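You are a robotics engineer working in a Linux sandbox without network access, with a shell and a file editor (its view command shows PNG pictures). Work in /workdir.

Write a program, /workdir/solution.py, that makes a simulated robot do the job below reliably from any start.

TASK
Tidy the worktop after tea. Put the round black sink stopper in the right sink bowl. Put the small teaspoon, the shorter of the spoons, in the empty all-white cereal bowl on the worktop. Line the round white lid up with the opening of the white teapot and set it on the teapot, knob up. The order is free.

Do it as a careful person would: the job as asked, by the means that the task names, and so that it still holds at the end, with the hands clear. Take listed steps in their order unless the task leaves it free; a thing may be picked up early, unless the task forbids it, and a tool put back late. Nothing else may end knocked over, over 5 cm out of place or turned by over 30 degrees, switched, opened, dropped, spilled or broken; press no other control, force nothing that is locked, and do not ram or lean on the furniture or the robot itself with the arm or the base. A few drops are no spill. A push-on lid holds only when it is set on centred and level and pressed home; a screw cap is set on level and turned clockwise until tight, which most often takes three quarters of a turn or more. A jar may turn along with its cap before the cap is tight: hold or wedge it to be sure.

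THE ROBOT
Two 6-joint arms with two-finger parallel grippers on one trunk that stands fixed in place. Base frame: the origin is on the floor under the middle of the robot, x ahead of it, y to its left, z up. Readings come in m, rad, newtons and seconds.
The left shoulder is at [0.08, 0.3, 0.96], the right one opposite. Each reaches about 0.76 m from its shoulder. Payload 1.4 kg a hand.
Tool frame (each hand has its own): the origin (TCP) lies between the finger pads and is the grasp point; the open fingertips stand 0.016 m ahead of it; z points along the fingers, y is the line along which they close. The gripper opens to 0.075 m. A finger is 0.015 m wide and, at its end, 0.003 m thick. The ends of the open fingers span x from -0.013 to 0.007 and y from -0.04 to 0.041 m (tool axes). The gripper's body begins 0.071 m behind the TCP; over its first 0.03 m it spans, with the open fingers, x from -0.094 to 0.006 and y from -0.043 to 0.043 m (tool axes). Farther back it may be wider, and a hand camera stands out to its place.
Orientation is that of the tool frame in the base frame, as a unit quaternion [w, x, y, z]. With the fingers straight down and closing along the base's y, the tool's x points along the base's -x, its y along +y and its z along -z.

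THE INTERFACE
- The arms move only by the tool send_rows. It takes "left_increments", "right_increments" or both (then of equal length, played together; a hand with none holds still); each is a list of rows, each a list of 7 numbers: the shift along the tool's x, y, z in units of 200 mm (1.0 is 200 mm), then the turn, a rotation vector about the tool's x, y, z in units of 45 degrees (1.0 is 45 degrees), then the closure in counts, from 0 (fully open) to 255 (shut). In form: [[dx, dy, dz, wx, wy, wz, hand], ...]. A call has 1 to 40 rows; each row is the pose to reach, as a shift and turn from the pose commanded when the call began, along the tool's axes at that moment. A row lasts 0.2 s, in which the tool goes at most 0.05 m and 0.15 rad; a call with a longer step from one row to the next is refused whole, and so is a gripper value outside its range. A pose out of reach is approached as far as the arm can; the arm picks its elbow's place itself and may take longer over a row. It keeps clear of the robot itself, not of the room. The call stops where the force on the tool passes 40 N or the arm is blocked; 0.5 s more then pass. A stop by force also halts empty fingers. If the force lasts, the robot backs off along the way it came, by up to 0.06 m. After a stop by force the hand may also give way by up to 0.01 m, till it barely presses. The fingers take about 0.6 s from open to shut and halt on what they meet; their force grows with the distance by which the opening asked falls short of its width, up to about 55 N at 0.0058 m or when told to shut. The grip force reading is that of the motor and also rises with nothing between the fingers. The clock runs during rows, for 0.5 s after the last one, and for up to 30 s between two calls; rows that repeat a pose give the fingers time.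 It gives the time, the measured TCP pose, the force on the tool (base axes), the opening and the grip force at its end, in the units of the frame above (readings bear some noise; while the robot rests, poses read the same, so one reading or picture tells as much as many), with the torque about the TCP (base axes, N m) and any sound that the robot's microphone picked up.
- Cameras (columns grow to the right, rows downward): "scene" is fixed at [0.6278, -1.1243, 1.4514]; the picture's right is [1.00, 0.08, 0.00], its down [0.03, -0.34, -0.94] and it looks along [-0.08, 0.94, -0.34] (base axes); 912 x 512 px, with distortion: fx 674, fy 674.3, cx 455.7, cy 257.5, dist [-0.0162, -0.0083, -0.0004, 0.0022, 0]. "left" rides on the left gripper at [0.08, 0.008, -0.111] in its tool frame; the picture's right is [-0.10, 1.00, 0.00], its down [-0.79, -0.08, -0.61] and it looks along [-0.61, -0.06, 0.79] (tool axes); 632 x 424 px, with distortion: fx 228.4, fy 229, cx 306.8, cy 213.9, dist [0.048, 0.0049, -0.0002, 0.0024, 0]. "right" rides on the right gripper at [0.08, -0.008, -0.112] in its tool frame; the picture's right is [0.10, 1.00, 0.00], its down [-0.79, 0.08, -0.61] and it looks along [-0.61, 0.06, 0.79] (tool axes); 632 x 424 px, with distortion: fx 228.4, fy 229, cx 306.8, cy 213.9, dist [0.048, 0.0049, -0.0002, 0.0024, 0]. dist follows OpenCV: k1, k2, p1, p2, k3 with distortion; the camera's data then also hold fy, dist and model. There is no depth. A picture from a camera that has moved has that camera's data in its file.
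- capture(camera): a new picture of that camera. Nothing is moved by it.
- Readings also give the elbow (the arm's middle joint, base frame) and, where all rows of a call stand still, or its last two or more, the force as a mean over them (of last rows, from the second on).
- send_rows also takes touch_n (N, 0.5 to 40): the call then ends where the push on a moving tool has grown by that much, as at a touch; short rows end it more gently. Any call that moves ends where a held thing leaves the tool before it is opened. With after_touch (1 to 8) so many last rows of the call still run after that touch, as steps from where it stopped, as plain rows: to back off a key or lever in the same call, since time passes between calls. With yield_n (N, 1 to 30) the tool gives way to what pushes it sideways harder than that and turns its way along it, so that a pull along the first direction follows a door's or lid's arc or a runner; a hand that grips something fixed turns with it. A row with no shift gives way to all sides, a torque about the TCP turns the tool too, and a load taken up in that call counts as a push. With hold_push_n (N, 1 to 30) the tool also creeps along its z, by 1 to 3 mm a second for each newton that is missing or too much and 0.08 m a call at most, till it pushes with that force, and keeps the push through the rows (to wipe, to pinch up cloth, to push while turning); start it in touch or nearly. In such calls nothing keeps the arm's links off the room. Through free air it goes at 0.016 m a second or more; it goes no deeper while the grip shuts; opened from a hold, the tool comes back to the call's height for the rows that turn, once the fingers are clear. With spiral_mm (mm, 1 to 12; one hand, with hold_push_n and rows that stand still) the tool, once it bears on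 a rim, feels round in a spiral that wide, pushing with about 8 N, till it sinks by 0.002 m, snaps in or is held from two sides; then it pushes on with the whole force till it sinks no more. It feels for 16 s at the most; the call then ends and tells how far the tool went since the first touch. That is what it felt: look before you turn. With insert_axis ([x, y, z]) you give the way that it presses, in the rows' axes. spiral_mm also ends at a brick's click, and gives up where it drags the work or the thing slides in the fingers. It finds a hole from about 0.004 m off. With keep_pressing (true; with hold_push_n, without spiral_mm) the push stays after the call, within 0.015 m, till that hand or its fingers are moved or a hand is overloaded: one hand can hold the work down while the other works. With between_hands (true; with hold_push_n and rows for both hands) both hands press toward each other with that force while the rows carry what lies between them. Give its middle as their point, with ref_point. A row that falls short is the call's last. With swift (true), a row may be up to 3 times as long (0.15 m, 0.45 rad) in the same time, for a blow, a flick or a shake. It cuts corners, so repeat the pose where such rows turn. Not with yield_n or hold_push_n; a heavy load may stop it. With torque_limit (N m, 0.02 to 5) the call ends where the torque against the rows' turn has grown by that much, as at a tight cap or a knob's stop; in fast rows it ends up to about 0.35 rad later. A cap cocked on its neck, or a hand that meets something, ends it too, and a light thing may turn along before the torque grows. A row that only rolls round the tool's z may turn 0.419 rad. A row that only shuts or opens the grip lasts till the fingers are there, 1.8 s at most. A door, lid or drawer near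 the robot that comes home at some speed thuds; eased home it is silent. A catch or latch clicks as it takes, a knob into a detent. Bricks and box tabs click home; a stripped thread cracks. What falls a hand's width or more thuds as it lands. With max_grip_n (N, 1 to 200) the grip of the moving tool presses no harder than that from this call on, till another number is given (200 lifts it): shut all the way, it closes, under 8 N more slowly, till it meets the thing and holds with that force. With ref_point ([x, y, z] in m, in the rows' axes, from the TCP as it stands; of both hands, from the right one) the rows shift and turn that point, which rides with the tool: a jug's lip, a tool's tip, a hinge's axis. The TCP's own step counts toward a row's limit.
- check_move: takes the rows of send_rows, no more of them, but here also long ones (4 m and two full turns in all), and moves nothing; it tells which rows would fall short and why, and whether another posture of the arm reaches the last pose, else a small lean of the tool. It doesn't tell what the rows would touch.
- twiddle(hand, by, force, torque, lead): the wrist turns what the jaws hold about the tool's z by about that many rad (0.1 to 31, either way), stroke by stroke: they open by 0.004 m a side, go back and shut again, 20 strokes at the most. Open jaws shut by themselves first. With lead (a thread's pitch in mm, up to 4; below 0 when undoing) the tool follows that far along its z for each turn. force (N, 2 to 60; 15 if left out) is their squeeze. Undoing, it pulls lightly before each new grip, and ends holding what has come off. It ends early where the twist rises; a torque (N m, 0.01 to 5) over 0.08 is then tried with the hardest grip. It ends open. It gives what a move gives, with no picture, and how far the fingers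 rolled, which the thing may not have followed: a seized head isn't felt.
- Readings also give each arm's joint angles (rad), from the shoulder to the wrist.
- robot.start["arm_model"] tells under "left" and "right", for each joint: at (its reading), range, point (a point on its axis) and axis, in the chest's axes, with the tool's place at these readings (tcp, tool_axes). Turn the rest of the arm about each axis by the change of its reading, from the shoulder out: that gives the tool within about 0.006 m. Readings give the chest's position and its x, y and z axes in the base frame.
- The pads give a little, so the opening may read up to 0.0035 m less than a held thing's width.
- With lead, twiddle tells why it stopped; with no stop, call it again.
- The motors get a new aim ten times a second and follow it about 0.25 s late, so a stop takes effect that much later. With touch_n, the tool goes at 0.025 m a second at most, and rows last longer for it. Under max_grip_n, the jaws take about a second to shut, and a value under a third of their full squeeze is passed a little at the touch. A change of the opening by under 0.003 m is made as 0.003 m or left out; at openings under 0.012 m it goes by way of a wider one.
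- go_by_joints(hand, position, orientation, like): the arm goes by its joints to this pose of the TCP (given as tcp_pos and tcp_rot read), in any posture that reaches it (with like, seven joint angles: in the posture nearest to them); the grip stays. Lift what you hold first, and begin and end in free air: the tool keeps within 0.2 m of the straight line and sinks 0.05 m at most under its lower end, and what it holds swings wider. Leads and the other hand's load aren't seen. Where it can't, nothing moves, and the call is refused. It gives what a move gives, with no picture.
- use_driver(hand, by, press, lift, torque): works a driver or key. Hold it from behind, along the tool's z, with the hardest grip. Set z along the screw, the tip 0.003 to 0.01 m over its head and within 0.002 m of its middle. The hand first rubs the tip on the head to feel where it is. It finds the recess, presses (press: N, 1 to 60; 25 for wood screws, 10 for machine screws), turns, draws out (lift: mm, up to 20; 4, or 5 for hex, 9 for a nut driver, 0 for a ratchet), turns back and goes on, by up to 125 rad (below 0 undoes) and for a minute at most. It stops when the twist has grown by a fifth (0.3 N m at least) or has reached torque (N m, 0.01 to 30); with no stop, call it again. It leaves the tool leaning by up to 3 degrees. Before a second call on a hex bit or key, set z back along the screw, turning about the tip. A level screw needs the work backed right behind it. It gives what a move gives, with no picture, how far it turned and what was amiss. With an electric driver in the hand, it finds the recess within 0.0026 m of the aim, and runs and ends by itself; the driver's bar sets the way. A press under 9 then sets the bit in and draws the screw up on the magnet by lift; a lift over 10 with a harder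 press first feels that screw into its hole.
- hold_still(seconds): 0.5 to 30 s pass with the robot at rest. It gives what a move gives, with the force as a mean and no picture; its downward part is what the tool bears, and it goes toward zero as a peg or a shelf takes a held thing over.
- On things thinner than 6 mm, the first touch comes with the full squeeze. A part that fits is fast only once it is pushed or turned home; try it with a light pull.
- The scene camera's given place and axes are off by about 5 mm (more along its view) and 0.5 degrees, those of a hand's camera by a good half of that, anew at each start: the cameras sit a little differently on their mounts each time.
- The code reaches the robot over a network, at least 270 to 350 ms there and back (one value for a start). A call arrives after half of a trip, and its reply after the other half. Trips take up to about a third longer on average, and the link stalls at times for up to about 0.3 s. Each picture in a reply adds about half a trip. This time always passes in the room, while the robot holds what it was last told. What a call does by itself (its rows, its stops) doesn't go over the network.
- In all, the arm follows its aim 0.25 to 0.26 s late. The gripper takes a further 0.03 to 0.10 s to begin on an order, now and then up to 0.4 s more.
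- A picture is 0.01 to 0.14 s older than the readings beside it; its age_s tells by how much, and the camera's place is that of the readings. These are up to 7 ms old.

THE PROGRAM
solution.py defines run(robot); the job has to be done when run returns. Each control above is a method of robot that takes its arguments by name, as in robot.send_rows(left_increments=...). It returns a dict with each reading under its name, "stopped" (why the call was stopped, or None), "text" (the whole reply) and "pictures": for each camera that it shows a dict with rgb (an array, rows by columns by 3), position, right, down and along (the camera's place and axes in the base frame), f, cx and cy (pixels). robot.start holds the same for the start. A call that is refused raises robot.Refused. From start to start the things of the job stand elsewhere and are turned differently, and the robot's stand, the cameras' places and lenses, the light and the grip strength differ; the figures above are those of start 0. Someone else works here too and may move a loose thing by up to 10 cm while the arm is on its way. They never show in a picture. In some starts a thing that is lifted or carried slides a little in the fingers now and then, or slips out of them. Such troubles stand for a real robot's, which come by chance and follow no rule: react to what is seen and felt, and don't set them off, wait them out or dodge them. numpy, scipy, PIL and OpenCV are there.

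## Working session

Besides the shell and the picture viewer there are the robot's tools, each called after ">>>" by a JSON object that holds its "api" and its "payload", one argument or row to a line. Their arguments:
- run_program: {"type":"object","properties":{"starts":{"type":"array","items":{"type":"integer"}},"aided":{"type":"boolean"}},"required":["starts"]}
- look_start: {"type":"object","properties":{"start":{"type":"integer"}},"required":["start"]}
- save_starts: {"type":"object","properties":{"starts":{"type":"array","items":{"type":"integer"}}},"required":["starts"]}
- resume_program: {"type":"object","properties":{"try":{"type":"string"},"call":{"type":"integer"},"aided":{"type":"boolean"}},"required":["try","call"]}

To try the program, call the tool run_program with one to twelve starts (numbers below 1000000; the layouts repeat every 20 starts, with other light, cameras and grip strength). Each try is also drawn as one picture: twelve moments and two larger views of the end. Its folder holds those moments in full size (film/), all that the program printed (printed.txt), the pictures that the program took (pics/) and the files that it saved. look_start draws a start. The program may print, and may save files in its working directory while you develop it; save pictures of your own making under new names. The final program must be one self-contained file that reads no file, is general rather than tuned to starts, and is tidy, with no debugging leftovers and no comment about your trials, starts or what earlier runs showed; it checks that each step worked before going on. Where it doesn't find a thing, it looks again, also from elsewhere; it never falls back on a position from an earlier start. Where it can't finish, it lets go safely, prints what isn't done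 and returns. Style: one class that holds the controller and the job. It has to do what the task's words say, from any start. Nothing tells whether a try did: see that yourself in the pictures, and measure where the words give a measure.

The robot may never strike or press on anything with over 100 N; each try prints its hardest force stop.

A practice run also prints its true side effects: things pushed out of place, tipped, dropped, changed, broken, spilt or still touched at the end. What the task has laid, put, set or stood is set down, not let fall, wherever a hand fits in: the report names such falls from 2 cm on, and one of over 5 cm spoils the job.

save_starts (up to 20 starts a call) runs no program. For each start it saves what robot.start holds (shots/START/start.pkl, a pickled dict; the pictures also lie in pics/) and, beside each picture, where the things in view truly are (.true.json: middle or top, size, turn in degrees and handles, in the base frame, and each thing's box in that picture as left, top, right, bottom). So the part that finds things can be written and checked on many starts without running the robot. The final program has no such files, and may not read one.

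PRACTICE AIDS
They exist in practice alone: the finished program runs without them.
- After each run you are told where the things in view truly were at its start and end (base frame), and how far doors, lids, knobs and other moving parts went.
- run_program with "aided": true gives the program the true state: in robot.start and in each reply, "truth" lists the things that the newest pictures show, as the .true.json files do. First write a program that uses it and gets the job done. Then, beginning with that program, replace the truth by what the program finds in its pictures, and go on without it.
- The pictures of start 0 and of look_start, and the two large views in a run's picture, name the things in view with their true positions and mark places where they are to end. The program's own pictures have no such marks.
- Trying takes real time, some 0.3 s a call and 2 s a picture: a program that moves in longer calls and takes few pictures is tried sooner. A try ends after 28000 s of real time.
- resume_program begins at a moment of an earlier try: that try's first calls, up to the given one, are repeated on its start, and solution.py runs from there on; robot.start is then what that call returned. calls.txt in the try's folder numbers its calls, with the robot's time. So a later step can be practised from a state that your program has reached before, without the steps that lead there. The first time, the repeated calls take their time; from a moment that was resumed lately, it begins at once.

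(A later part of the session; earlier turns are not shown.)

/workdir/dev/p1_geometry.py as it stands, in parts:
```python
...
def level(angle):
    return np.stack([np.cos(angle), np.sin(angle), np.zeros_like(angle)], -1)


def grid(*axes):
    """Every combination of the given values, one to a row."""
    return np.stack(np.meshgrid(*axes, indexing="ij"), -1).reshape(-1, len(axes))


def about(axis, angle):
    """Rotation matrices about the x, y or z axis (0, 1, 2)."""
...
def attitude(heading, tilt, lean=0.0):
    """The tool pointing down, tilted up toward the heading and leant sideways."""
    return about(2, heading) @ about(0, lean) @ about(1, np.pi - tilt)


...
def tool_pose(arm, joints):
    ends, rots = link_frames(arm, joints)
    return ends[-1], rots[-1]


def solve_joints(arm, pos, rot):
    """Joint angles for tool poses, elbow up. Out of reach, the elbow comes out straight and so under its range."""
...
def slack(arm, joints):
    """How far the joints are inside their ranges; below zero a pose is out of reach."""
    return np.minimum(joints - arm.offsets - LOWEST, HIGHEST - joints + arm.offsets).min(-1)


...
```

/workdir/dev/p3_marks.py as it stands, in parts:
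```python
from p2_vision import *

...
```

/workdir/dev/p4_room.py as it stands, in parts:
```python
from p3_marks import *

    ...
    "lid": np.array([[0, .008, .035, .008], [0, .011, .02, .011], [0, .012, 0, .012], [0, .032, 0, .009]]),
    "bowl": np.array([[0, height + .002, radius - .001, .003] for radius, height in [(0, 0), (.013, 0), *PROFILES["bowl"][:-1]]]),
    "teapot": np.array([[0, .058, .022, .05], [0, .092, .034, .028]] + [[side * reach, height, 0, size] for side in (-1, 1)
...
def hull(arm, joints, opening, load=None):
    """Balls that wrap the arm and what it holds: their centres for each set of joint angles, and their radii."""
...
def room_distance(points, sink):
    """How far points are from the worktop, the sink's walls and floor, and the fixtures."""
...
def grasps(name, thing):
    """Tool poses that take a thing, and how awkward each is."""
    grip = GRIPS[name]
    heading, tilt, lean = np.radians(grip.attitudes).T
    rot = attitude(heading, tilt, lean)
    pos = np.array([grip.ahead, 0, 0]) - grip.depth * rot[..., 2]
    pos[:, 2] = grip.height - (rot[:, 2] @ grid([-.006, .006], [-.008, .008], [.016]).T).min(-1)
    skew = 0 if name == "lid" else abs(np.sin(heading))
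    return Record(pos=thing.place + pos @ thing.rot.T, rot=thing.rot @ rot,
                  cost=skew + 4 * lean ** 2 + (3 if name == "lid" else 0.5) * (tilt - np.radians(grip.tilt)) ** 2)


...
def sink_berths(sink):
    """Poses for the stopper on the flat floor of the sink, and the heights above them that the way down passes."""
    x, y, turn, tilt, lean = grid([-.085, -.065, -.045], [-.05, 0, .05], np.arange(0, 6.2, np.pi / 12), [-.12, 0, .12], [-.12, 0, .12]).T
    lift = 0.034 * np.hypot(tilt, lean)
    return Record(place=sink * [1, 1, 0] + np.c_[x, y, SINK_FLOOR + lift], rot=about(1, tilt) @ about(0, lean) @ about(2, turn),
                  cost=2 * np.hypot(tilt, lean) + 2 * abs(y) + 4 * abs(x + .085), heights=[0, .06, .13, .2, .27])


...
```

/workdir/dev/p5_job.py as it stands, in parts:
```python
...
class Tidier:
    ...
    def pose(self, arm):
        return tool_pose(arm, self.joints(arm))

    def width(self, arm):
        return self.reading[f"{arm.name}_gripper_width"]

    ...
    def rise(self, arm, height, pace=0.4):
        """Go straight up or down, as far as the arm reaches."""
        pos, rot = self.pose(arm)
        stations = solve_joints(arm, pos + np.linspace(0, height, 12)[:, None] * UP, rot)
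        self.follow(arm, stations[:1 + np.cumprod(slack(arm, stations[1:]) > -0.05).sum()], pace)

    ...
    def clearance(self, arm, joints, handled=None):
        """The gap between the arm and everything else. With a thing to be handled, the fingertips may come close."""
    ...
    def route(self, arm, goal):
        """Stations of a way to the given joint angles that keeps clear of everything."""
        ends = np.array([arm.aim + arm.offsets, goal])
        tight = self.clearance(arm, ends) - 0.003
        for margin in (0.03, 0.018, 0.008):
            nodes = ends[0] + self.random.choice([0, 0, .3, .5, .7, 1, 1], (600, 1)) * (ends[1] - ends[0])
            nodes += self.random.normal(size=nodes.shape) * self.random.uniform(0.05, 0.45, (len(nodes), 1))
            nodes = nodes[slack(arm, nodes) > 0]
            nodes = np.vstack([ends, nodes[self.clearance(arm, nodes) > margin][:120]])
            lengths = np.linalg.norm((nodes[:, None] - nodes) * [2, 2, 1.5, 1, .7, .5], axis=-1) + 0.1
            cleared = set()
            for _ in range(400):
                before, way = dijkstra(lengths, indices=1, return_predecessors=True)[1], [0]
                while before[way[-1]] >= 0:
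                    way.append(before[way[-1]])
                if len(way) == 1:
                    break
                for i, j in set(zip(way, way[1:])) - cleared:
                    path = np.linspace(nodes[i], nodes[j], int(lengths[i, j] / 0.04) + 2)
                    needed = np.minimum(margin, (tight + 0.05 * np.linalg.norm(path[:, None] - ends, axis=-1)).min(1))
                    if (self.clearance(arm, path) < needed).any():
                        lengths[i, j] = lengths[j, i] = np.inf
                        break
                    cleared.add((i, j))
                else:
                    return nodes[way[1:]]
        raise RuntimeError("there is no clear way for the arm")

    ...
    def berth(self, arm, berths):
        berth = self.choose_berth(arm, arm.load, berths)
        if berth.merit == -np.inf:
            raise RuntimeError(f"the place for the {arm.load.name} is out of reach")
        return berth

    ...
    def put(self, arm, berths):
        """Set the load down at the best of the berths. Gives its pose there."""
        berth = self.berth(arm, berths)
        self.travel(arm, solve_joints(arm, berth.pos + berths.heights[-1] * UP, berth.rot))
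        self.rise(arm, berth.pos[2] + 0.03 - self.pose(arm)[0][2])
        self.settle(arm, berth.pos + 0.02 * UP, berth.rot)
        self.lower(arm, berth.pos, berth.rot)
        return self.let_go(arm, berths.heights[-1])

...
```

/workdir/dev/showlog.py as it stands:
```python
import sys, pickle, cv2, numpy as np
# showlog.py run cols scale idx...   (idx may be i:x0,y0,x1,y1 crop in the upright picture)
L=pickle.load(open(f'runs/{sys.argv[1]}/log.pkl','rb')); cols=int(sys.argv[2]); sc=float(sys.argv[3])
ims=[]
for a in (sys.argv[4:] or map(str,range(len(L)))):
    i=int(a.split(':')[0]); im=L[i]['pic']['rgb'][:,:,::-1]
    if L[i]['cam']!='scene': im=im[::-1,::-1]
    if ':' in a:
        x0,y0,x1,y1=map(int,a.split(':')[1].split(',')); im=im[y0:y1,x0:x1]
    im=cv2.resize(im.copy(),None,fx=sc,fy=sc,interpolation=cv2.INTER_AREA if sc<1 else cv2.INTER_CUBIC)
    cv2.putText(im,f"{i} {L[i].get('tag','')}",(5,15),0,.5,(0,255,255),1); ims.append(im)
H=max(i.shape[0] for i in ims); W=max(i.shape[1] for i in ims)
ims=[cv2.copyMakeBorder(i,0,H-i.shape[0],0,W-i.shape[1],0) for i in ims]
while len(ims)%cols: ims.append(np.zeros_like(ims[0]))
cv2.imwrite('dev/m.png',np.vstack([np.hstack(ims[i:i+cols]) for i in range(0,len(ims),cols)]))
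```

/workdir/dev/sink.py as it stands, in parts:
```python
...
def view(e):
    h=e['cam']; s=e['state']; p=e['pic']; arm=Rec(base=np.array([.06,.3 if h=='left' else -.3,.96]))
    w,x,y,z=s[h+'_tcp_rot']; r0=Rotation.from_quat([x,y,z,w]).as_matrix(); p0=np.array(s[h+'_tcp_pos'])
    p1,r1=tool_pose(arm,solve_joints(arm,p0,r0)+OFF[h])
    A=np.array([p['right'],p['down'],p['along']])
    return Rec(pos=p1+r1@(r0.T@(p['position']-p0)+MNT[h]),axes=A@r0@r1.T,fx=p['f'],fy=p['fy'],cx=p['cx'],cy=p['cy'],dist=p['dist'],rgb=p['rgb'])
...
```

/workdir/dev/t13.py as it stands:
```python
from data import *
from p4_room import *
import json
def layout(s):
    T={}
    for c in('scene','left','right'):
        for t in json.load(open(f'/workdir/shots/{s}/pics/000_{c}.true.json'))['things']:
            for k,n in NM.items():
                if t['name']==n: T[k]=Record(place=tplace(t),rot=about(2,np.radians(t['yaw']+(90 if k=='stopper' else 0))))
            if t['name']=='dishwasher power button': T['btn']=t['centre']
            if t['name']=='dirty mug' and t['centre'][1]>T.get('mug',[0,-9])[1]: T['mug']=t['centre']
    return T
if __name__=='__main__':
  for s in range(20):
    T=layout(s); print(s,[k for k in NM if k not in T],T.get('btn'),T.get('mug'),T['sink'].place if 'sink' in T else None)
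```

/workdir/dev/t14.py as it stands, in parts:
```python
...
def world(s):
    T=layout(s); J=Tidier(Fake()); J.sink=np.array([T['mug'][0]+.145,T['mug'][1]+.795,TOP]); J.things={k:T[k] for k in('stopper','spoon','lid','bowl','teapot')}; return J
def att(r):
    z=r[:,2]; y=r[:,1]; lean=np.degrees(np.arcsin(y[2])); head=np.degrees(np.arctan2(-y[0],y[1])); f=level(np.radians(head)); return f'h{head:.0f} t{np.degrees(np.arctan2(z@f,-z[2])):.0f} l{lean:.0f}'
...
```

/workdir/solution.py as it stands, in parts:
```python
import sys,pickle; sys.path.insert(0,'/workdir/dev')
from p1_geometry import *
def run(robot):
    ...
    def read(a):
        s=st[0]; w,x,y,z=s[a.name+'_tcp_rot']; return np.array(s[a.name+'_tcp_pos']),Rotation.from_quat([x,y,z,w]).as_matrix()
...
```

```bash
cd /workdir/dev; export OMP_NUM_THREADS=1; cat > t15.py <<'E'
from t14 import *
for s in (0,2,6):
  J=world(s); J.things.pop('stopper')
  for arm in J.arms[1:]:
    rng=np.random.default_rng(0); N=400000
    for z in (.705,.72):
        pos=J.sink*[1,1,0]+np.c_[rng.uniform(-.10,.0,N),rng.uniform(-.085,.085,N),np.full(N,z)]
        rot=about(1,-rng.uniform(-.3,.8,N))@about(0,rng.uniform(-.6,.6,N))@attitude(rng.uniform(-2.2,2.2,N),0)
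        q=solve_joints(arm,pos,rot); ok=slack(arm,q)>0; q=q[ok][:30000]; pos=pos[ok][:30000]; rot=rot[ok][:30000]
        c=J.clearance(arm,q,'stopper'); print(s,J.sink,z,ok.sum(),(c>.005).sum(),(c>.015).sum())
        for i in np.argsort(-c)[:4]:
            cen,rad=hull(arm,q[i],.024); d=room_distance(cen,J.sink)-rad
            print('    ',f'{c[i]:.3f}',(pos[i]-J.sink)[:2],att(rot[i]),rot[i][:,2],q[i],d[:32].argmin())
E
python t15.py
```

```text
0 [0.675 0.277 0.91 ] 0.705 174730 2440 946
     0.022 [-0.017 -0.039] h-57 t41 l1 [ 0.371 -0.547 -0.751] [0.002 1.415 0.699 0.569 2.15  0.864] 30
     0.022 [-0.021 -0.07 ] h-57 t39 l0 [ 0.343 -0.521 -0.781] [-0.064  1.431  0.651  0.611  2.093  0.806] 30
     0.022 [-0.022 -0.044] h-57 t41 l-2 [ 0.342 -0.56  -0.755] [-0.002  1.433  0.657  0.625  2.165  0.845] 30
     0.021 [-0.075  0.049] h77 t29 l0 [ 0.105  0.471 -0.876] [-0.028  1.388  0.673  0.975  1.077 -1.342] 31
0 [0.675 0.277 0.91 ] 0.72 175566 3351 1715
     0.036 [-0.008  0.045] h56 t37 l-6 [ 0.406  0.446 -0.797] [-0.038  1.394  0.662  0.632  1.091 -0.934] 31
     0.036 [-0.041 -0.064] h-73 t35 l6 [ 0.245 -0.53  -0.812] [-0.062  1.33   0.773  0.709  2.11   1.154] 30
     0.035 [-0.013 -0.054] h-71 t40 l10 [ 0.329 -0.559 -0.761] [-0.032  1.393  0.68   0.641  2.151  1.135] 7
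     0.035 [-0.015 -0.055] h-59 t35 l8 [ 0.382 -0.431 -0.817] [-0.071  1.354  0.738  0.582  1.986  0.905] 30
2 [0.675 0.177 0.91 ] 0.705 148491 1763 584
     0.022 [-0.022 -0.044] h-57 t41 l-2 [ 0.342 -0.56  -0.755] [-0.18   1.467  0.599  0.55   2.083  0.658] 30
     0.021 [-0.017 -0.039] h-57 t41 l1 [ 0.371 -0.547 -0.751] [-0.177  1.448  0.645  0.497  2.063  0.682] 7
     0.021 [-0.06 -0.07] h-75 t35 l4 [ 0.202 -0.541 -0.816] [-0.255  1.371  0.754  0.631  2.063  0.976] 30
     0.021 [-0.078 -0.036] h-87 t31 l3 [ 0.074 -0.514 -0.855] [-0.208  1.378  0.707  0.851  2.08   1.262] 30
2 [0.675 0.177 0.91 ] 0.72 149222 2636 1228
     0.036 [-0.041 -0.064] h-73 t35 l6 [ 0.245 -0.53  -0.812] [-0.242  1.409  0.621  0.689  2.044  0.962] 7
     0.035 [-0.051  0.06 ] h78 t38 l-11 [ 0.276  0.559 -0.782] [-0.228  1.352  0.733  0.876  0.919 -1.596] 22
     0.034 [-0.026 -0.057] h-64 t34 l10 [ 0.372 -0.428 -0.823] [-0.262  1.366  0.721  0.536  1.894  0.831] 7
     0.034 [-0.06  -0.042] h-87 t23 l8 [ 0.147 -0.384 -0.911] [-0.26   1.415  0.557  0.911  1.911  1.241] 20
6 [0.725 0.227 0.91 ] 0.705 90120 64 0
     0.013 [-0.061  0.038] h90 t15 l-18 [ 0.307  0.237 -0.922] [-0.057  1.451  0.57   0.813  1.314 -1.619] 6
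     0.012 [-0.07 -0.02] h-84 t22 l15 [ 0.278 -0.335 -0.9  ] [-0.143  1.452  0.565  0.78   1.867  1.327] 6
     0.012 [-0.071  0.003] h-89 t11 l17 [ 0.284 -0.173 -0.943] [-0.154  1.448  0.573  0.806  1.699  1.404] 6
     0.012 [-0.061  0.052] h87 t23 l-18 [ 0.311  0.353 -0.882] [-0.071  1.443  0.593  0.794  1.187 -1.598] 6
6 [0.725 0.227 0.91 ] 0.72 90849 377 35
     0.021 [-0.048  0.019] h73 t14 l-21 [ 0.405  0.123 -0.906] [-0.058  1.432  0.572  0.724  1.424 -1.354] 6
     0.021 [-0.052  0.016] h80 t23 l-20 [ 0.382  0.313 -0.87 ] [-0.122  1.42   0.594  0.755  1.205 -1.525] 6
     0.020 [-0.058 -0.03 ] h-79 t21 l19 [ 0.363 -0.272 -0.891] [-0.178  1.42   0.591  0.704  1.776  1.214] 6
     0.020 [-0.05   0.038] h84 t15 l-20 [ 0.363  0.207 -0.908] [-0.047  1.428  0.571  0.772  1.345 -1.513] 6
```

```bash
cd /workdir/dev; export OMP_NUM_THREADS=1; python - <<'E'
s=open('p4_room.py').read()
s=s.replace("grid([-.085, -.065, -.045], [-.05, 0, .05], np.arange(0, 6.2, np.pi / 12), [-.12, 0, .12], [-.12, 0, .12]).T","grid([-.085, -.07, -.055], [-.04, 0, .04], np.arange(0, 6.2, np.pi / 12), [0, -.13, -.26], [-.13, 0, .13]).T")
s=s.replace("heights=[0, .06, .13, .2, .27]","heights=[0, .04]")
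s=s.replace("(3 if name == \"lid\" else 0.5)","(12 if name == \"lid\" else 0.5)")
open('p4_room.py','w').write(s)
s=open('p5_job.py').read()
s=s.replace('''            nodes = nodes[slack(arm, nodes) > 0]
''','''            raised = ends[:, None] - np.outer([.1, .2, .3, .45, .6], [0, 1, 0, 0, 0, 0])
            nodes = np.vstack([*raised, nodes])
            nodes = nodes[slack(arm, nodes) > 0]
''')
s=s.replace('''        self.rise(arm, berth.pos[2] + 0.03 - self.pose(arm)[0][2])
''','')
open('p5_job.py','w').write(s)
E
python t14.py
```

```text
0 sto l 3.6 [h-22 t15 l-12 > h75 t15 l-12] 1s | spo r 2.5 [h95 t36 l-12 > h7 t65 l9] 0s | lid r 3.6 [h44 t82 l0 > h42 t82 l0] 0s
1 sto l 3.9 [h-41 t15 l0 > h90 t15 l0] 0s | spo r 3.3 [h45 t55 l0 > h0 t35 l0] 0s | lid l 3.5 [h6 t82 l0 > h-46 t82 l0] 0s
2 sto l 3.6 [h-25 t15 l-12 > h75 t15 l-12] 0s | spo r 2.7 [h-82 t36 l12 > h1 t62 l5] 0s | lid r 3.5 [h-13 t82 l0 > h30 t82 l0] 0s
3 sto l 3.8 [h85 t-5 l0 > h-90 t-5 l0] 0s | spo r 3.7 [h67 t25 l0 > h-45 t58 l0] 0s | lid r 3.5 [h27 t82 l0 > h36 t82 l0] 0s
4 sto l 3.6 [h18 t15 l-12 > h75 t15 l-12] 1s | spo r 3.5 [h-53 t35 l0 > h-15 t62 l0] 0s | lid r 3.5 [h32 t82 l0 > h34 t82 l0] 0s
5 sto l 3.6 [h1 t15 l-12 > h75 t15 l-12] 1s | spo r 2.7 [h3 t55 l0 > h-38 t39 l18] 0s | lid r 3.5 [h51 t82 l0 > h32 t82 l0] 0s
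6 sto l 2.7 [h-33 t15 l12 > h-88 t24 l19] 2s | spo r 2.8 [h94 t36 l-12 > h-9 t59 l8] 0s | lid NONE 0s
7 sto l 3.6 [h11 t15 l-12 > h75 t15 l-12] 1s | spo r 3.8 [h35 t25 l0 > h-0 t58 l0] 0s | lid l 3.5 [h-46 t82 l0 > h-48 t82 l0] 0s
8 sto l 3.6 [h44 t15 l-12 > h75 t15 l-12] 1s | spo r 3.4 [h88 t25 l-12 > h-13 t58 l3] 0s | lid r 3.5 [h29 t82 l0 > h28 t82 l0] 0s
9 sto l 3.8 [h-82 t15 l0 > h75 t15 l0] 0s | spo r 3.8 [h14 t25 l0 > h-45 t58 l0] 0s | lid l 3.5 [h-51 t82 l0 > h-52 t82 l0] 0s
10 sto l 3.5 [h-73 t5 l12 > h-90 t5 l12] 1s | spo r 3.8 [h61 t25 l0 > h-30 t58 l0] 0s | lid r 3.4 [h29 t86 l0 > h26 t86 l0] 0s
11 sto l 3.5 [h-81 t5 l12 > h-90 t5 l12] 1s | spo r 3.8 [h21 t25 l0 > h-15 t58 l0] 0s | lid r 3.5 [h34 t82 l0 > h28 t82 l0] 0s
12 sto l 3.6 [h-85 t-5 l12 > h-75 t-5 l12] 1s | spo r 3.8 [h59 t25 l0 > h-30 t58 l0] 0s | lid r 3.5 [h-5 t82 l0 > h58 t82 l0] 0s
13 sto l 3.6 [h25 t15 l-12 > h75 t15 l-12] 1s | spo r 1.5 [h-7 t56 l-12 > h58 t40 l-29] 0s | lid r 3.5 [h47 t82 l0 > h28 t82 l0] 0s
14 sto l 3.6 [h-85 t-5 l12 > h-75 t-5 l12] 1s | spo r 2.9 [h117 t15 l-12 > h13 t47 l-4] 0s | lid r 3.6 [h38 t82 l0 > h22 t82 l0] 0s
15 sto l 3.5 [h-84 t5 l12 > h-90 t5 l12] 1s | spo r 3.8 [h29 t25 l0 > h-45 t58 l0] 0s | lid r 3.5 [h23 t82 l0 > h26 t82 l0] 0s
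16 sto l 3.8 [h-84 t15 l0 > h90 t15 l0] 0s | spo r 3.7 [h79 t25 l0 > h-45 t58 l0] 0s | lid l 2.9 [h2 t74 l0 > h-56 t74 l0] 0s
17 sto l 2.6 [h86 t5 l-12 > h88 t14 l-19] 1s | spo r 2.9 [h-79 t36 l12 > h9 t59 l-8] 0s | lid r 3.6 [h54 t82 l0 > h14 t82 l0] 0s
18 sto l 3.6 [h-35 t15 l-12 > h75 t15 l-12] 1s | spo r 3.2 [h102 t25 l-12 > h-17 t57 l-4] 0s | lid r 3.6 [h47 t82 l0 > h54 t82 l0] 0s
19 sto l 3.6 [h54 t15 l-12 > h75 t15 l-12] 1s | spo r 3.0 [h-8 t45 l0 > h-0 t65 l0] 0s | lid l 3.5 [h-29 t82 l0 > h-44 t82 l0] 0s
```

```bash
cd /workdir/dev; export OMP_NUM_THREADS=1; cat > build.py <<'E'
import sys,re
parts=[open(f'/workdir/dev/{n}.py').read() for n in('p1_geometry','p2_vision','p3_marks','p4_room','p5_job')]
src=parts[0].rstrip()+''.join('\n\n\n'+re.sub(r'^from p\d\w+ import \*\n+','',p).rstrip() for p in parts[1:])+'\n'
if len(sys.argv)>1: src+='\n\n'+open('/workdir/dev/devtail.py').read()+(open(sys.argv[2]).read() if len(sys.argv)>2 else '')
open('/workdir/solution.py','w').write(src); compile(src,'solution.py','exec'); print(len(src.splitlines()),'lines')
E
cat > devtail.py <<'E'
import pickle, time, traceback, copy, sys
np.set_printoptions(suppress=True, precision=3, linewidth=200)
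NM={'stopper':'sink stopper','lid':'teapot lid','bowl':'cereal bowl','teapot':'teapot','spoon':'teaspoon','sink':'right sink bowl'}
def callers(): return '/'.join(f.name for f in traceback.extract_stack() if f.name in vars(Tidier) and f.name not in('run','picture'))
class Spy:
    def __init__(s,r): s.r=r; s.start=r.start; s.Refused=r.Refused; s.n=0; s.pic=None; s.truth={}; s.calls=[]
    def __getattr__(s,k):
        def f(**a):
            o=getattr(s.r,k)(**a); s.n+=1
            if k=='capture': s.pic=o['pictures'][a['camera']]; s.last=o.get('truth')
            for t in o.get('truth') or []:
                if 'centre' in t and t['name'] in NM.values():
                    old=s.truth.get(t['name']); s.truth[t['name']]=t
                    if old and k=='capture' and np.linalg.norm(np.subtract(old['centre'],t['centre']))>.004: print(f'      [{s.n}] TRUTH',t['name'],old['centre'],'->',t['centre'],t['yaw'],t['tilt'])
            s.calls.append((k,callers(),{x:y for x,y in o.items() if x not in('pictures','text','arm_model')}))
            if o.get('stopped') or any('reach' in x for x in o): print(f'      [{s.n}] STOP',o['stopped'],[(x,o[x]) for x in o if 'reach' in x])
            for x in o:
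                if 'sound' in x or 'hear' in x: print(f'      [{s.n}] SOUND',x,o[x])
            return o
        return f
class Dev(Tidier):
    log=[]
    def say(s,*a): print(f'[{s.robot.n} {s.reading["clock"]:.0f}s]',*a,flush=True)
    def picture(s,arm):
        v=super().picture(arm)
        s.log.append(dict(cam=arm.name,pic=s.robot.pic,tag=callers(),n=s.robot.n,truth=s.robot.last,state={k:x for k,x in s.reading.items() if k not in('pictures','text','truth','arm_model')},
            offsets=arm.offsets.copy(),mount=arm.mount.copy(),things=copy.deepcopy(s.things),load=copy.deepcopy(arm.load),sink=s.sink))
        return v
    def err(s,n):
        t=s.robot.truth.get(NM[n]); e=s.things[n]
        if not t: return f'{n} {e.place}'
        p=np.r_[t['centre'][:2],t['centre'][2]-t['size'][2]/2]+(.0044*level(np.radians(t['yaw'])) if n=='teapot' else 0)
        y=np.degrees(np.arctan2(e.rot[1,0],e.rot[0,0]))-t['yaw']-90*(n=='stopper'); m=360 if n=='spoon' else 180
        return f'{n} {e.place} e{((e.place-p)*1e3).round().astype(int)}'+(f' yaw{(y+m/2)%m-m/2:.0f}' if n in('spoon','stopper','teapot') else '')
    def survey(s):
        super().survey(); s.say('survey',s.sink,*[np.degrees(a.offsets).round(1) for a in s.arms]); print('   ',' | '.join(map(s.err,s.things)))
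    def look(s,arm,w):
        r=super().look(arm,w); s.say('look',len(s.log)-1,arm.name,w,r,*((s.err(w),f'q{getattr(s.things[w],"quality",0):.2f} d{np.linalg.norm(s.things[w].place-arm.view.pos):.2f}') if r else ())); return r
    def settle(s,arm,pos,rot):
        n=s.robot.n; super().settle(arm,pos,rot); s.say('settle',s.robot.n-n,((s.pose(arm)[0]-pos)*1e3).round(1))
    def lower(s,arm,pos,rot):
        n=s.robot.n; r=super().lower(arm,pos,rot); s.say('lower',s.robot.n-n,((s.pose(arm)[0]-pos)*1e3).round(1),'push',((tool_pose(arm,arm.aim+arm.offsets)[0]-s.pose(arm)[0])*1e3).round(0),'F',s.reading[arm.name+'_contact_force']); return r
    def grip(s,arm,o):
        super().grip(arm,o)
        if o==0: s.say('grip',s.width(arm),s.reading[arm.name+'_grasp_force'])
    def let_go(s,arm,*a):
        s.say('let go',s.width(arm)); return super().let_go(arm,*a)
def run(robot):
    J=Dev(Spy(robot)); t0=time.process_time()
    try: J.run()
    except Exception: traceback.print_exc(file=sys.stdout)
    J.say('end cpu',round(time.process_time()-t0),'pics',len(J.log)); pickle.dump(J.log,open('log.pkl','wb')); pickle.dump(J.robot.calls,open('calls.pkl','wb'))
E
python build.py dev
```

```text
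1047 lines
```

>>> {"api": "run_program", "payload": {
  "starts": [3],
  "aided": true
}}

```text
start 3: the program ran to its end; ended at 157 s after 92 calls; force stops 0; side effects: teaspoon is still touched; picture: runs/011_start3/film.png
truly, at the start (base frame, m): sink stopper middle [0.367, 0.234, 0.918], turned 175.0 degrees; teaspoon middle [0.428, -0.215, 0.917], turned -113.0 degrees; cereal bowl middle [0.586, -0.308, 0.944], turned -143.0 degrees; teapot lid middle [0.408, 0.067, 0.93], turned -133.0 degrees; teapot middle [0.709, -0.071, 0.969], turned -2.0 degrees; dirty mug middle [0.48, -0.568, 0.957], turned -90.0 degrees; dishwasher start button middle [0.349, -0.549, 0.771], slid to -0.0 (shut 0.0, open 0.002); dishwasher program dial middle [0.34, -0.271, 0.777], turned to 0.0 degrees (shut 0.0, open 240.0); dirty mug middle [0.46, -0.718, 0.957], turned -90.0 degrees; dishwasher power button middle [0.349, -0.213, 0.771], slid to -0.0 (shut 0.0, open 0.002); dirty fork middle [0.622, -0.54, 0.921], turned -86.0 degrees
truly, at the end (base frame, m): sink stopper middle [0.54, 0.228, 0.694], turned -180.0 degrees; right sink bowl top [0.625, 0.227, 0.686], turned -90.0 degrees; teaspoon middle [0.426, -0.215, 0.961], turned -113.0 degrees; cereal bowl middle [0.586, -0.308, 0.944], turned -143.0 degrees; teapot lid middle [0.408, 0.067, 0.93], turned -133.0 degrees; teapot middle [0.709, -0.071, 0.969], turned -2.0 degrees; dirty mug middle [0.48, -0.568, 0.957], turned -90.0 degrees; dirty fork middle [0.622, -0.54, 0.921], turned -86.0 degrees; disposer button middle [0.83, -0.125, 0.923], slid to -0.0 (shut 0.0, open 0.006); dirty spoon middle [0.668, -0.545, 0.919], turned -95.0 degrees
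truly, parts that move: dishwasher start button slides from 0 (shut) to 2 (open) mm: -0 at the start, -0 to -0 on the way, -0 at the end; dishwasher program dial turns from 0 (shut) to 240 (open) degrees: 0 at the start, 0 to 0 on the way, 0 at the end; dishwasher power button slides from 0 (shut) to 2 (open) mm: -0 at the start, -0 to -0 on the way, -0 at the end; disposer button slides from 0 (shut) to 6 (open) mm: -0 at the start, -0 to -0 on the way, -0 at the end; tap spout turns from -50 (shut) to 50 (open) degrees: 50 at the start, 50 to 50 on the way, 50 at the end; tap lever turns from 0 (shut) to 30 (open) degrees: 0 at the start, 0 to 0 on the way, 0 at the end; soap pump slides from 0 (shut) to 14 (open) mm: -0 at the start, -0 to -0 on the way, -0 at the end; soap pump collar turns from 0 (shut) to 70 (open) degrees: 0 at the start, 0 to 0 on the way, 0 at the end
 0.8  0.5 -2.6] [ 0.4  0.5 -0.8  1.7 -0.2 -0.8]
    teapot [ 0.711 -0.07   0.91 ] e[-3  1  1] yaw2 | bowl [ 0.584 -0.307  0.91 ] e[-2  1  0] | lid [0.406 0.069 0.91 ] e[-2  2  0] | stopper [0.364 0.237 0.91 ] e[-3  3  0] yaw-1 | spoon [ 0.421 -0.218  0.91 ] e[-7 -3  0] yaw1
[26 71s] look 8 left stopper True stopper [0.381 0.215 0.914] e[-5  5  4] yaw-7 q0.55 d0.20
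[28 73s] look 9 left stopper True stopper [0.383 0.21  0.911] e[-3  0  1] yaw11 q0.94 d0.20
[30 75s] look 10 left stopper True stopper [0.384 0.211 0.911] e[-2  1  1] yaw11 q0.88 d0.20
[40 87s] settle 8 [ 0.7 -0.4  1.1]
[49 96s] lower 9 [0.1 0.2 1.6] push [-1. -0. -9.] F [4.3, -1.6, 6.8]
[50 98s] grip 0.002 60.4
[62 115s] settle 8 [ 1.4 -1.2  0. ]
[67 120s] lower 5 [ 0.9  0.7 -0.4] push [ 0. -1. -4.] F [-3.2, 0.1, 0.4]
[67 120s] let go 0.002
[75 136s] look 13 right spoon True spoon [ 0.424 -0.216  0.91 ] e[-4 -1  0] yaw-0 q0.65 d0.21
[84 147s] settle 7 [ 0.1 -0.   1.6]
[90 153s] lower 6 [-1.2 -0.5  0.7] push [ 0.  0. -2.] F [2.3, 0.5, 1.3]
[91 154s] grip 0.005 60.7
Traceback (most recent call last):
  File "solution.py", line 1045, in run
    try: J.run()
         ~~~~~^^
  File "solution.py", line 987, in run
    step()
    ~~~~^^
  File "solution.py", line 968, in stow_spoon
    self.aim_at(arm, "bowl", bowl_berths)
    ~~~~~~~~~~~^^^^^^^^^^^^^^^^^^^^^^^^^^
  File "solution.py", line 955, in aim_at
    self.find(name, arm, solve_joints(arm, berth.pos + 0.07 * UP, berth.rot))
    ~~~~~~~~~^^^^^^^^^^^^^^^^^^^^^^^^^^^^^^^^^^^^^^^^^^^^^^^^^^^^^^^^^^^^^^^^
  File "solution.py", line 890, in find
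    self.travel(arm, self.viewpoint(arm, name, thing, start))
                     ~~~~~~~~~~~~~~^^^^^^^^^^^^^^^^^^^^^^^^^
  File "solution.py", line 844, in viewpoint
    balls = balls_of(name, thing.place, thing.rot)
  File "solution.py", line 476, in balls_of
    return np.c_[place + around @ rot.T, np.repeat(BODIES[name][:, 3], np.where(BODIES[name][:, 2] > 0, 10, 1))]
           ~~~~~^^^^^^^^^^^^^^^^^^^^^^^^^^^^^^^^^^^^^^^^^^^^^^^^^^^^^^^^^^^^^^^^^^^^^^^^^^^^^^^^^^^^^^^^^^^^^^^^
ValueError: all the input array dimensions except for the concatenation axis must match exactly, but along dimension 0, the array at index 0 has size 80 and the array at index 1 has size 71
[92 157s] end cpu 13 pics 14
```

```bash
cd /workdir/dev; export OMP_NUM_THREADS=1; sed -i 's/\[0, height + .002, radius - .001, .003\]/[0, height + .002, .98 * radius, .003]/' p4_room.py; python build.py dev
```

```text
1047 lines
```

>>> {"api": "run_program", "payload": {
  "starts": [3,0],
  "aided": true
}}

```text
start 3: the program ran to its end; ended at 240 s after 146 calls; force stops 0; side effects: none; picture: runs/012_start3/film.png
truly, at the start (base frame, m): sink stopper middle [0.367, 0.234, 0.918], turned 175.0 degrees; teaspoon middle [0.428, -0.215, 0.917], turned -113.0 degrees; cereal bowl middle [0.586, -0.308, 0.944], turned -143.0 degrees; teapot lid middle [0.408, 0.067, 0.93], turned -133.0 degrees; teapot middle [0.709, -0.071, 0.969], turned -2.0 degrees; dirty mug middle [0.48, -0.568, 0.957], turned -90.0 degrees; dishwasher start button middle [0.349, -0.549, 0.771], slid to -0.0 (shut 0.0, open 0.002); dishwasher program dial middle [0.34, -0.271, 0.777], turned to 0.0 degrees (shut 0.0, open 240.0); dirty mug middle [0.46, -0.718, 0.957], turned -90.0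 degrees; dishwasher power button middle [0.349, -0.213, 0.771], slid to -0.0 (shut 0.0, open 0.002); dirty fork middle [0.622, -0.54, 0.921], turned -86.0 degrees
truly, at the end (base frame, m): sink stopper middle [0.539, 0.229, 0.694], turned -180.0 degrees; right sink bowl top [0.625, 0.227, 0.686], turned -90.0 degrees; teaspoon middle [0.615, -0.323, 0.958], turned 150.0 degrees; cereal bowl middle [0.586, -0.308, 0.944], turned -143.0 degrees; teapot lid middle [0.715, -0.069, 1.039], turned -90.0 degrees; teapot middle [0.71, -0.071, 0.969], turned -1.0 degrees; dirty mug middle [0.48, -0.568, 0.957], turned -90.0 degrees; dishwasher program dial middle [0.34, -0.271, 0.777], turned to 0.0 degrees (shut 0.0, open 240.0); dishwasher power button middle [0.349, -0.213, 0.771], slid to -0.0 (shut 0.0, open 0.002); dishwasher start button middle [0.349, -0.549, 0.771], slid to -0.0 (shut 0.0, open 0.002); dirty mug middle [0.46, -0.718, 0.957], turned -90.0 degrees; dirty fork middle [0.622, -0.54, 0.921], turned -86.0 degrees
truly, parts that move: dishwasher start button slides from 0 (shut) to 2 (open) mm: -0 at the start, -0 to -0 on the way, -0 at the end; dishwasher program dial turns from 0 (shut) to 240 (open) degrees: 0 at the start, 0 to 0 on the way, 0 at the end; dishwasher power button slides from 0 (shut) to 2 (open) mm: -0 at the start, -0 to -0 on the way, -0 at the end; disposer button slides from 0 (shut) to 6 (open) mm: -0 at the start, -0 to -0 on the way, -0 at the end; tap spout turns from -50 (shut) to 50 (open) degrees: 50 at the start, 50 to 50 on the way, 50 at the end; tap lever turns from 0 (shut) to 30 (open) degrees: 0 at the start, 0 to 0 on the way, 0 at the end; soap pump slides from 0 (shut) to 14 (open) mm: -0 at the start, -0 to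 -0 on the way, -0 at the end; soap pump collar turns from 0 (shut) to 70 (open) degrees: 0 at the start, 0 to 0 on the way, 0 at the end
[24 56s] survey [0.623 0.229 0.91 ] [ 0.   0.1  0.3  0.8  0.4 -2.5] [ 0.4  0.4 -0.8  1.7 -0.2 -0.8]
    teapot [ 0.711 -0.071  0.91 ] e[-2  0  1] yaw2 | bowl [ 0.584 -0.308  0.91 ] e[-2  0  0] | lid [0.406 0.069 0.91 ] e[-2  2  0] | stopper [0.365 0.237 0.91 ] e[-2  3  0] yaw-1 | spoon [ 0.424 -0.213  0.91 ] e[-4  2  0] yaw-0
[26 72s] look 8 left stopper True stopper [0.365 0.234 0.911] e[-2  0  1] yaw11 q0.88 d0.20
[30 78s] settle 2 [ 0.6 -0.4 -0.2]
[37 85s] lower 7 [0.3 1.  1.7] push [-1. -0. -5.] F [4.4, -2.3, 6.1]
[38 86s] grip 0.002 59.9
[50 103s] settle 8 [ 2.4 -1.4 -0.1]
[58 112s] lower 8 [-1.   0.6 -0.7] push [-0. -0. -6.] F [-1.4, 0.3, 1.6]
[58 112s] let go 0.002
[66 127s] look 11 right spoon True spoon [ 0.424 -0.218  0.91 ] e[-4 -3  0] yaw1 q0.62 d0.21
[70 133s] settle 2 [-0.7 -0.   0.7]
[76 139s] lower 6 [ 0.3 -0.7  0.8] push [-0. -1. -4.] F [-3.0, 0.2, -0.3]
[77 140s] grip 0.005 60.1
[81 149s] look 12 right bowl True bowl [ 0.587 -0.313  0.91 ] e[ 1 -5  0] q0.50 d0.25
[89 160s] settle 6 [ 0.1  0.2 -0.7]
[93 164s] lower 4 [ 0.4 -0.7 10.1] push [ 2. -1. -0.] F [-8.0, -0.7, -2.6]
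[93 164s] let go 0.005
[100 176s] look 14 right lid True lid [0.406 0.067 0.911] e[-2  0  1] q0.89 d0.17
[107 186s] settle 5 [-0.1  0.2  0.2]
[114 194s] lower 7 [ 0.  -0.6 -1.5] push [ 1. -1. -4.] F [-0.4, 0.3, 3.0]
[115 195s] grip 0.0185 59.5
[119 204s] look 15 right teapot True teapot [ 0.712 -0.072  0.911] e[-1 -1  1] yaw14 q0.50 d0.33
[129 217s] settle 8 [-1.7  0.6  3.2]
[139 228s] lower 9 [0.5 0.4 2.8] push [-2. -2. -2.] F [-0.1, 0.0, -1.7]
[140 228s] let go 0.0185
[146 240s] end cpu 14 pics 19

start 0: the program ran to its end; ended at 160 s after 86 calls; force stops 0; side effects: none; picture: runs/012_start0/film.png
truly, at the start (base frame, m): sink stopper middle [0.427, 0.199, 0.918], turned 68.0 degrees; teaspoon middle [0.532, -0.207, 0.917], turned -73.0 degrees; cereal bowl middle [0.7, -0.18, 0.944], turned -90.0 degrees; teapot lid middle [0.436, -0.019, 0.93], turned -46.0 degrees; teapot middle [0.696, -0.01, 0.969], turned 0.0 degrees; dishwasher program dial middle [0.39, -0.221, 0.777], turned to 0.0 degrees (shut 0.0, open 240.0); dishwasher power button middle [0.399, -0.163, 0.771], slid to -0.0 (shut 0.0, open 0.002); dishwasher start button middle [0.399, -0.499, 0.771], slid to -0.0 (shut 0.0, open 0.002); dirty mug middle [0.53, -0.518, 0.957], turned -90.0 degrees; right sink cupboard door middle [0.411, 0.219, 0.495], turned to 0.0 degrees (shut 0.0, open 100.0); dirty mug middle [0.51, -0.668, 0.957], turned -90.0 degrees; dirty fork middle [0.672, -0.49, 0.921], turned -86.0 degrees; dishwasher door middle [0.436, -0.261, 0.467], turned to -0.0 degrees (shut 0.0, open 88.0)
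truly, at the end (base frame, m): sink stopper middle [0.617, 0.279, 0.694], turned 166.0 degrees; right sink bowl top [0.675, 0.277, 0.686], turned -90.0 degrees; teaspoon middle [0.538, -0.197, 0.917], turned -84.0 degrees; cereal bowl middle [0.7, -0.18, 0.944], turned -90.0 degrees; teapot lid middle [0.436, -0.019, 0.93], turned -46.0 degrees; teapot middle [0.696, -0.01, 0.969], turned 0.0 degrees; dirty mug middle [0.53, -0.518, 0.957], turned -90.0 degrees; dirty fork middle [0.672, -0.49, 0.921], turned -86.0 degrees; dirty spoon middle [0.718, -0.495, 0.919], turned -95.0 degrees; disposer button middle [0.88, -0.075, 0.923], slid to -0.0 (shut 0.0, open 0.006); dish rack middle [0.92, -0.41, 0.973], turned -90.0 degrees
truly, parts that move: dishwasher program dial turns from 0 (shut) to 240 (open) degrees: 0 at the start, 0 to 0 on the way, 0 at the end; dishwasher power button slides from 0 (shut) to 2 (open) mm: -0 at the start, -0 to -0 on the way, -0 at the end; dishwasher start button slides from 0 (shut) to 2 (open) mm: -0 at the start, -0 to -0 on the way, -0 at the end; right sink cupboard door turns from 0 (shut) to 100 (open) degrees: 0 at the start, 0 to 0 on the way, 0 at the end; dishwasher door turns from 0 (shut) to 88 (open) degrees: -0 at the start, -0 to -0 on the way, -0 at the end; tap spout turns from -50 (shut) to 50 (open) degrees: 50 at the start, 50 to 50 on the way, 50 at the end; soap pump slides from 0 (shut) to 14 (open) mm: -0 at the start, -0 to -0 on the way, -0 at the end; soap pump collar turns from 0 (shut) to 70 (open) degrees: 0 at the start, 0 to 0 on the way, 0 at the end
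[26 60s] survey [0.68  0.278 0.91 ] [ 0.3  0.8 -1.1  0.2  0.7 -4.6] [-0.1  0.1 -0.8 -0.4 -0.4  3.1]
    teapot [ 0.706 -0.01   0.91 ] e[5 0 1] yaw0 | bowl [ 0.706 -0.18   0.91 ] e[6 0 0] | lid [ 0.441 -0.019  0.91 ] e[5 0 0] | stopper [0.433 0.201 0.91 ] e[6 2 0] yaw-2 | spoon [ 0.537 -0.213  0.91 ] e[ 5 -6  0] yaw1
[28 75s] look 8 left stopper True stopper [0.429 0.201 0.914] e[2 2 4] yaw10 q0.61 d0.18
[32 81s] settle 2 [-0.1  0.2  0.5]
[40 90s] lower 8 [ 0.4 -0.1  0.8] push [-1.  1. -6.] F [1.6, -0.3, 2.9]
[41 91s] grip 0.0022 55.4
[50 108s] settle 5 [-0.   0.5 -1.6]
[57 115s] lower 7 [2.1 0.5 8.6] push [-11.   0. -21.] F [3.4, -0.2, 4.2]
[57 115s] let go 0.0016
[65 132s] look 11 right spoon True spoon [ 0.537 -0.208  0.91 ] e[ 5 -1  0] yaw-0 q0.59 d0.23
[75 145s] settle 8 [-0.   0.9 -0. ]
[84 155s] lower 9 [-0.5  0.4  1.2] push [ 1.  0. -3.] F [5.7, 0.0, 3.2]
[85 156s] grip 0.005 55.1
      [86] STOP stopped in row 8 (right hand): the held thing left the tool; the commanded pose is now the measured one []
Traceback (most recent call last):
  File "solution.py", line 1045, in run
    try: J.run()
         ~~~~~^^
  File "solution.py", line 987, in run
    step()
    ~~~~^^
  File "solution.py", line 967, in stow_spoon
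    arm = self.take("spoon", bowl_berths(self.things["bowl"].place))
  File "solution.py", line 924, in take
    self.rise(arm, 0.05, 0.25)
    ~~~~~~~~~^^^^^^^^^^^^^^^^^
  File "solution.py", line 644, in rise
    self.follow(arm, stations[:1 + np.cumprod(slack(arm, stations[1:]) > -0.05).sum()], pace)
    ~~~~~~~~~~~^^^^^^^^^^^^^^^^^^^^^^^^^^^^^^^^^^^^^^^^^^^^^^^^^^^^^^^^^^^^^^^^^^^^^^^^^^^^^^
  File "solution.py", line 638, in follow
    self.play(arm, np.transpose([np.interp(marks, effort, column) for column in dense.T]))
    ~~~~~~~~~^^^^^^^^^^^^^^^^^^^^^^^^^^^^^^^^^^^^^^^^^^^^^^^^^^^^^^^^^^^^^^^^^^^^^^^^^^^^^
  File "solution.py", line 620, in play
    raise RuntimeError(trouble)
RuntimeError: stopped in row 8 (right hand): the held thing left the tool; the commanded pose is now the measured one
[86 159s] end cpu 14 pics 12
```

```bash
cd /workdir; cat runs/012_start3/printed.txt runs/012_start0/printed.txt
```

```text
[24 56s] survey [0.623 0.229 0.91 ] [ 0.   0.1  0.3  0.8  0.4 -2.5] [ 0.4  0.4 -0.8  1.7 -0.2 -0.8]
    teapot [ 0.711 -0.071  0.91 ] e[-2  0  1] yaw2 | bowl [ 0.584 -0.308  0.91 ] e[-2  0  0] | lid [0.406 0.069 0.91 ] e[-2  2  0] | stopper [0.365 0.237 0.91 ] e[-2  3  0] yaw-1 | spoon [ 0.424 -0.213  0.91 ] e[-4  2  0] yaw-0
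[26 72s] look 8 left stopper True stopper [0.365 0.234 0.911] e[-2  0  1] yaw11 q0.88 d0.20
[30 78s] settle 2 [ 0.6 -0.4 -0.2]
[37 85s] lower 7 [0.3 1.  1.7] push [-1. -0. -5.] F [4.4, -2.3, 6.1]
[38 86s] grip 0.002 59.9
[50 103s] settle 8 [ 2.4 -1.4 -0.1]
[58 112s] lower 8 [-1.   0.6 -0.7] push [-0. -0. -6.] F [-1.4, 0.3, 1.6]
[58 112s] let go 0.002
[66 127s] look 11 right spoon True spoon [ 0.424 -0.218  0.91 ] e[-4 -3  0] yaw1 q0.62 d0.21
[70 133s] settle 2 [-0.7 -0.   0.7]
[76 139s] lower 6 [ 0.3 -0.7  0.8] push [-0. -1. -4.] F [-3.0, 0.2, -0.3]
[77 140s] grip 0.005 60.1
[81 149s] look 12 right bowl True bowl [ 0.587 -0.313  0.91 ] e[ 1 -5  0] q0.50 d0.25
[89 160s] settle 6 [ 0.1  0.2 -0.7]
[93 164s] lower 4 [ 0.4 -0.7 10.1] push [ 2. -1. -0.] F [-8.0, -0.7, -2.6]
[93 164s] let go 0.005
[100 176s] look 14 right lid True lid [0.406 0.067 0.911] e[-2  0  1] q0.89 d0.17
[107 186s] settle 5 [-0.1  0.2  0.2]
[114 194s] lower 7 [ 0.  -0.6 -1.5] push [ 1. -1. -4.] F [-0.4, 0.3, 3.0]
[115 195s] grip 0.0185 59.5
[119 204s] look 15 right teapot True teapot [ 0.712 -0.072  0.911] e[-1 -1  1] yaw14 q0.50 d0.33
[129 217s] settle 8 [-1.7  0.6  3.2]
[139 228s] lower 9 [0.5 0.4 2.8] push [-2. -2. -2.] F [-0.1, 0.0, -1.7]
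[140 228s] let go 0.0185
[146 240s] end cpu 14 pics 19
[26 60s] survey [0.68  0.278 0.91 ] [ 0.3  0.8 -1.1  0.2  0.7 -4.6] [-0.1  0.1 -0.8 -0.4 -0.4  3.1]
    teapot [ 0.706 -0.01   0.91 ] e[5 0 1] yaw0 | bowl [ 0.706 -0.18   0.91 ] e[6 0 0] | lid [ 0.441 -0.019  0.91 ] e[5 0 0] | stopper [0.433 0.201 0.91 ] e[6 2 0] yaw-2 | spoon [ 0.537 -0.213  0.91 ] e[ 5 -6  0] yaw1
[28 75s] look 8 left stopper True stopper [0.429 0.201 0.914] e[2 2 4] yaw10 q0.61 d0.18
[32 81s] settle 2 [-0.1  0.2  0.5]
[40 90s] lower 8 [ 0.4 -0.1  0.8] push [-1.  1. -6.] F [1.6, -0.3, 2.9]
[41 91s] grip 0.0022 55.4
[50 108s] settle 5 [-0.   0.5 -1.6]
[57 115s] lower 7 [2.1 0.5 8.6] push [-11.   0. -21.] F [3.4, -0.2, 4.2]
[57 115s] let go 0.0016
[65 132s] look 11 right spoon True spoon [ 0.537 -0.208  0.91 ] e[ 5 -1  0] yaw-0 q0.59 d0.23
[75 145s] settle 8 [-0.   0.9 -0. ]
[84 155s] lower 9 [-0.5  0.4  1.2] push [ 1.  0. -3.] F [5.7, 0.0, 3.2]
[85 156s] grip 0.005 55.1
      [86] STOP stopped in row 8 (right hand): the held thing left the tool; the commanded pose is now the measured one []
Traceback (most recent call last):
  File "solution.py", line 1045, in run
    try: J.run()
         ~~~~~^^
  File "solution.py", line 987, in run
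    step()
    ~~~~^^
  File "solution.py", line 967, in stow_spoon
    arm = self.take("spoon", bowl_berths(self.things["bowl"].place))
  File "solution.py", line 924, in take
    self.rise(arm, 0.05, 0.25)
    ~~~~~~~~~^^^^^^^^^^^^^^^^^
  File "solution.py", line 644, in rise
    self.follow(arm, stations[:1 + np.cumprod(slack(arm, stations[1:]) > -0.05).sum()], pace)
    ~~~~~~~~~~~^^^^^^^^^^^^^^^^^^^^^^^^^^^^^^^^^^^^^^^^^^^^^^^^^^^^^^^^^^^^^^^^^^^^^^^^^^^^^^
  File "solution.py", line 638, in follow
    self.play(arm, np.transpose([np.interp(marks, effort, column) for column in dense.T]))
    ~~~~~~~~~^^^^^^^^^^^^^^^^^^^^^^^^^^^^^^^^^^^^^^^^^^^^^^^^^^^^^^^^^^^^^^^^^^^^^^^^^^^^^
  File "solution.py", line 620, in play
    raise RuntimeError(trouble)
RuntimeError: stopped in row 8 (right hand): the held thing left the tool; the commanded pose is now the measured one
[86 159s] end cpu 14 pics 12
```

```bash
cd /workdir; export OMP_NUM_THREADS=1; python dev/showlog.py 012_start3 4 .62 8 9 10 11 12 13 14 15 16 17 18
```

```text
(no output)
```

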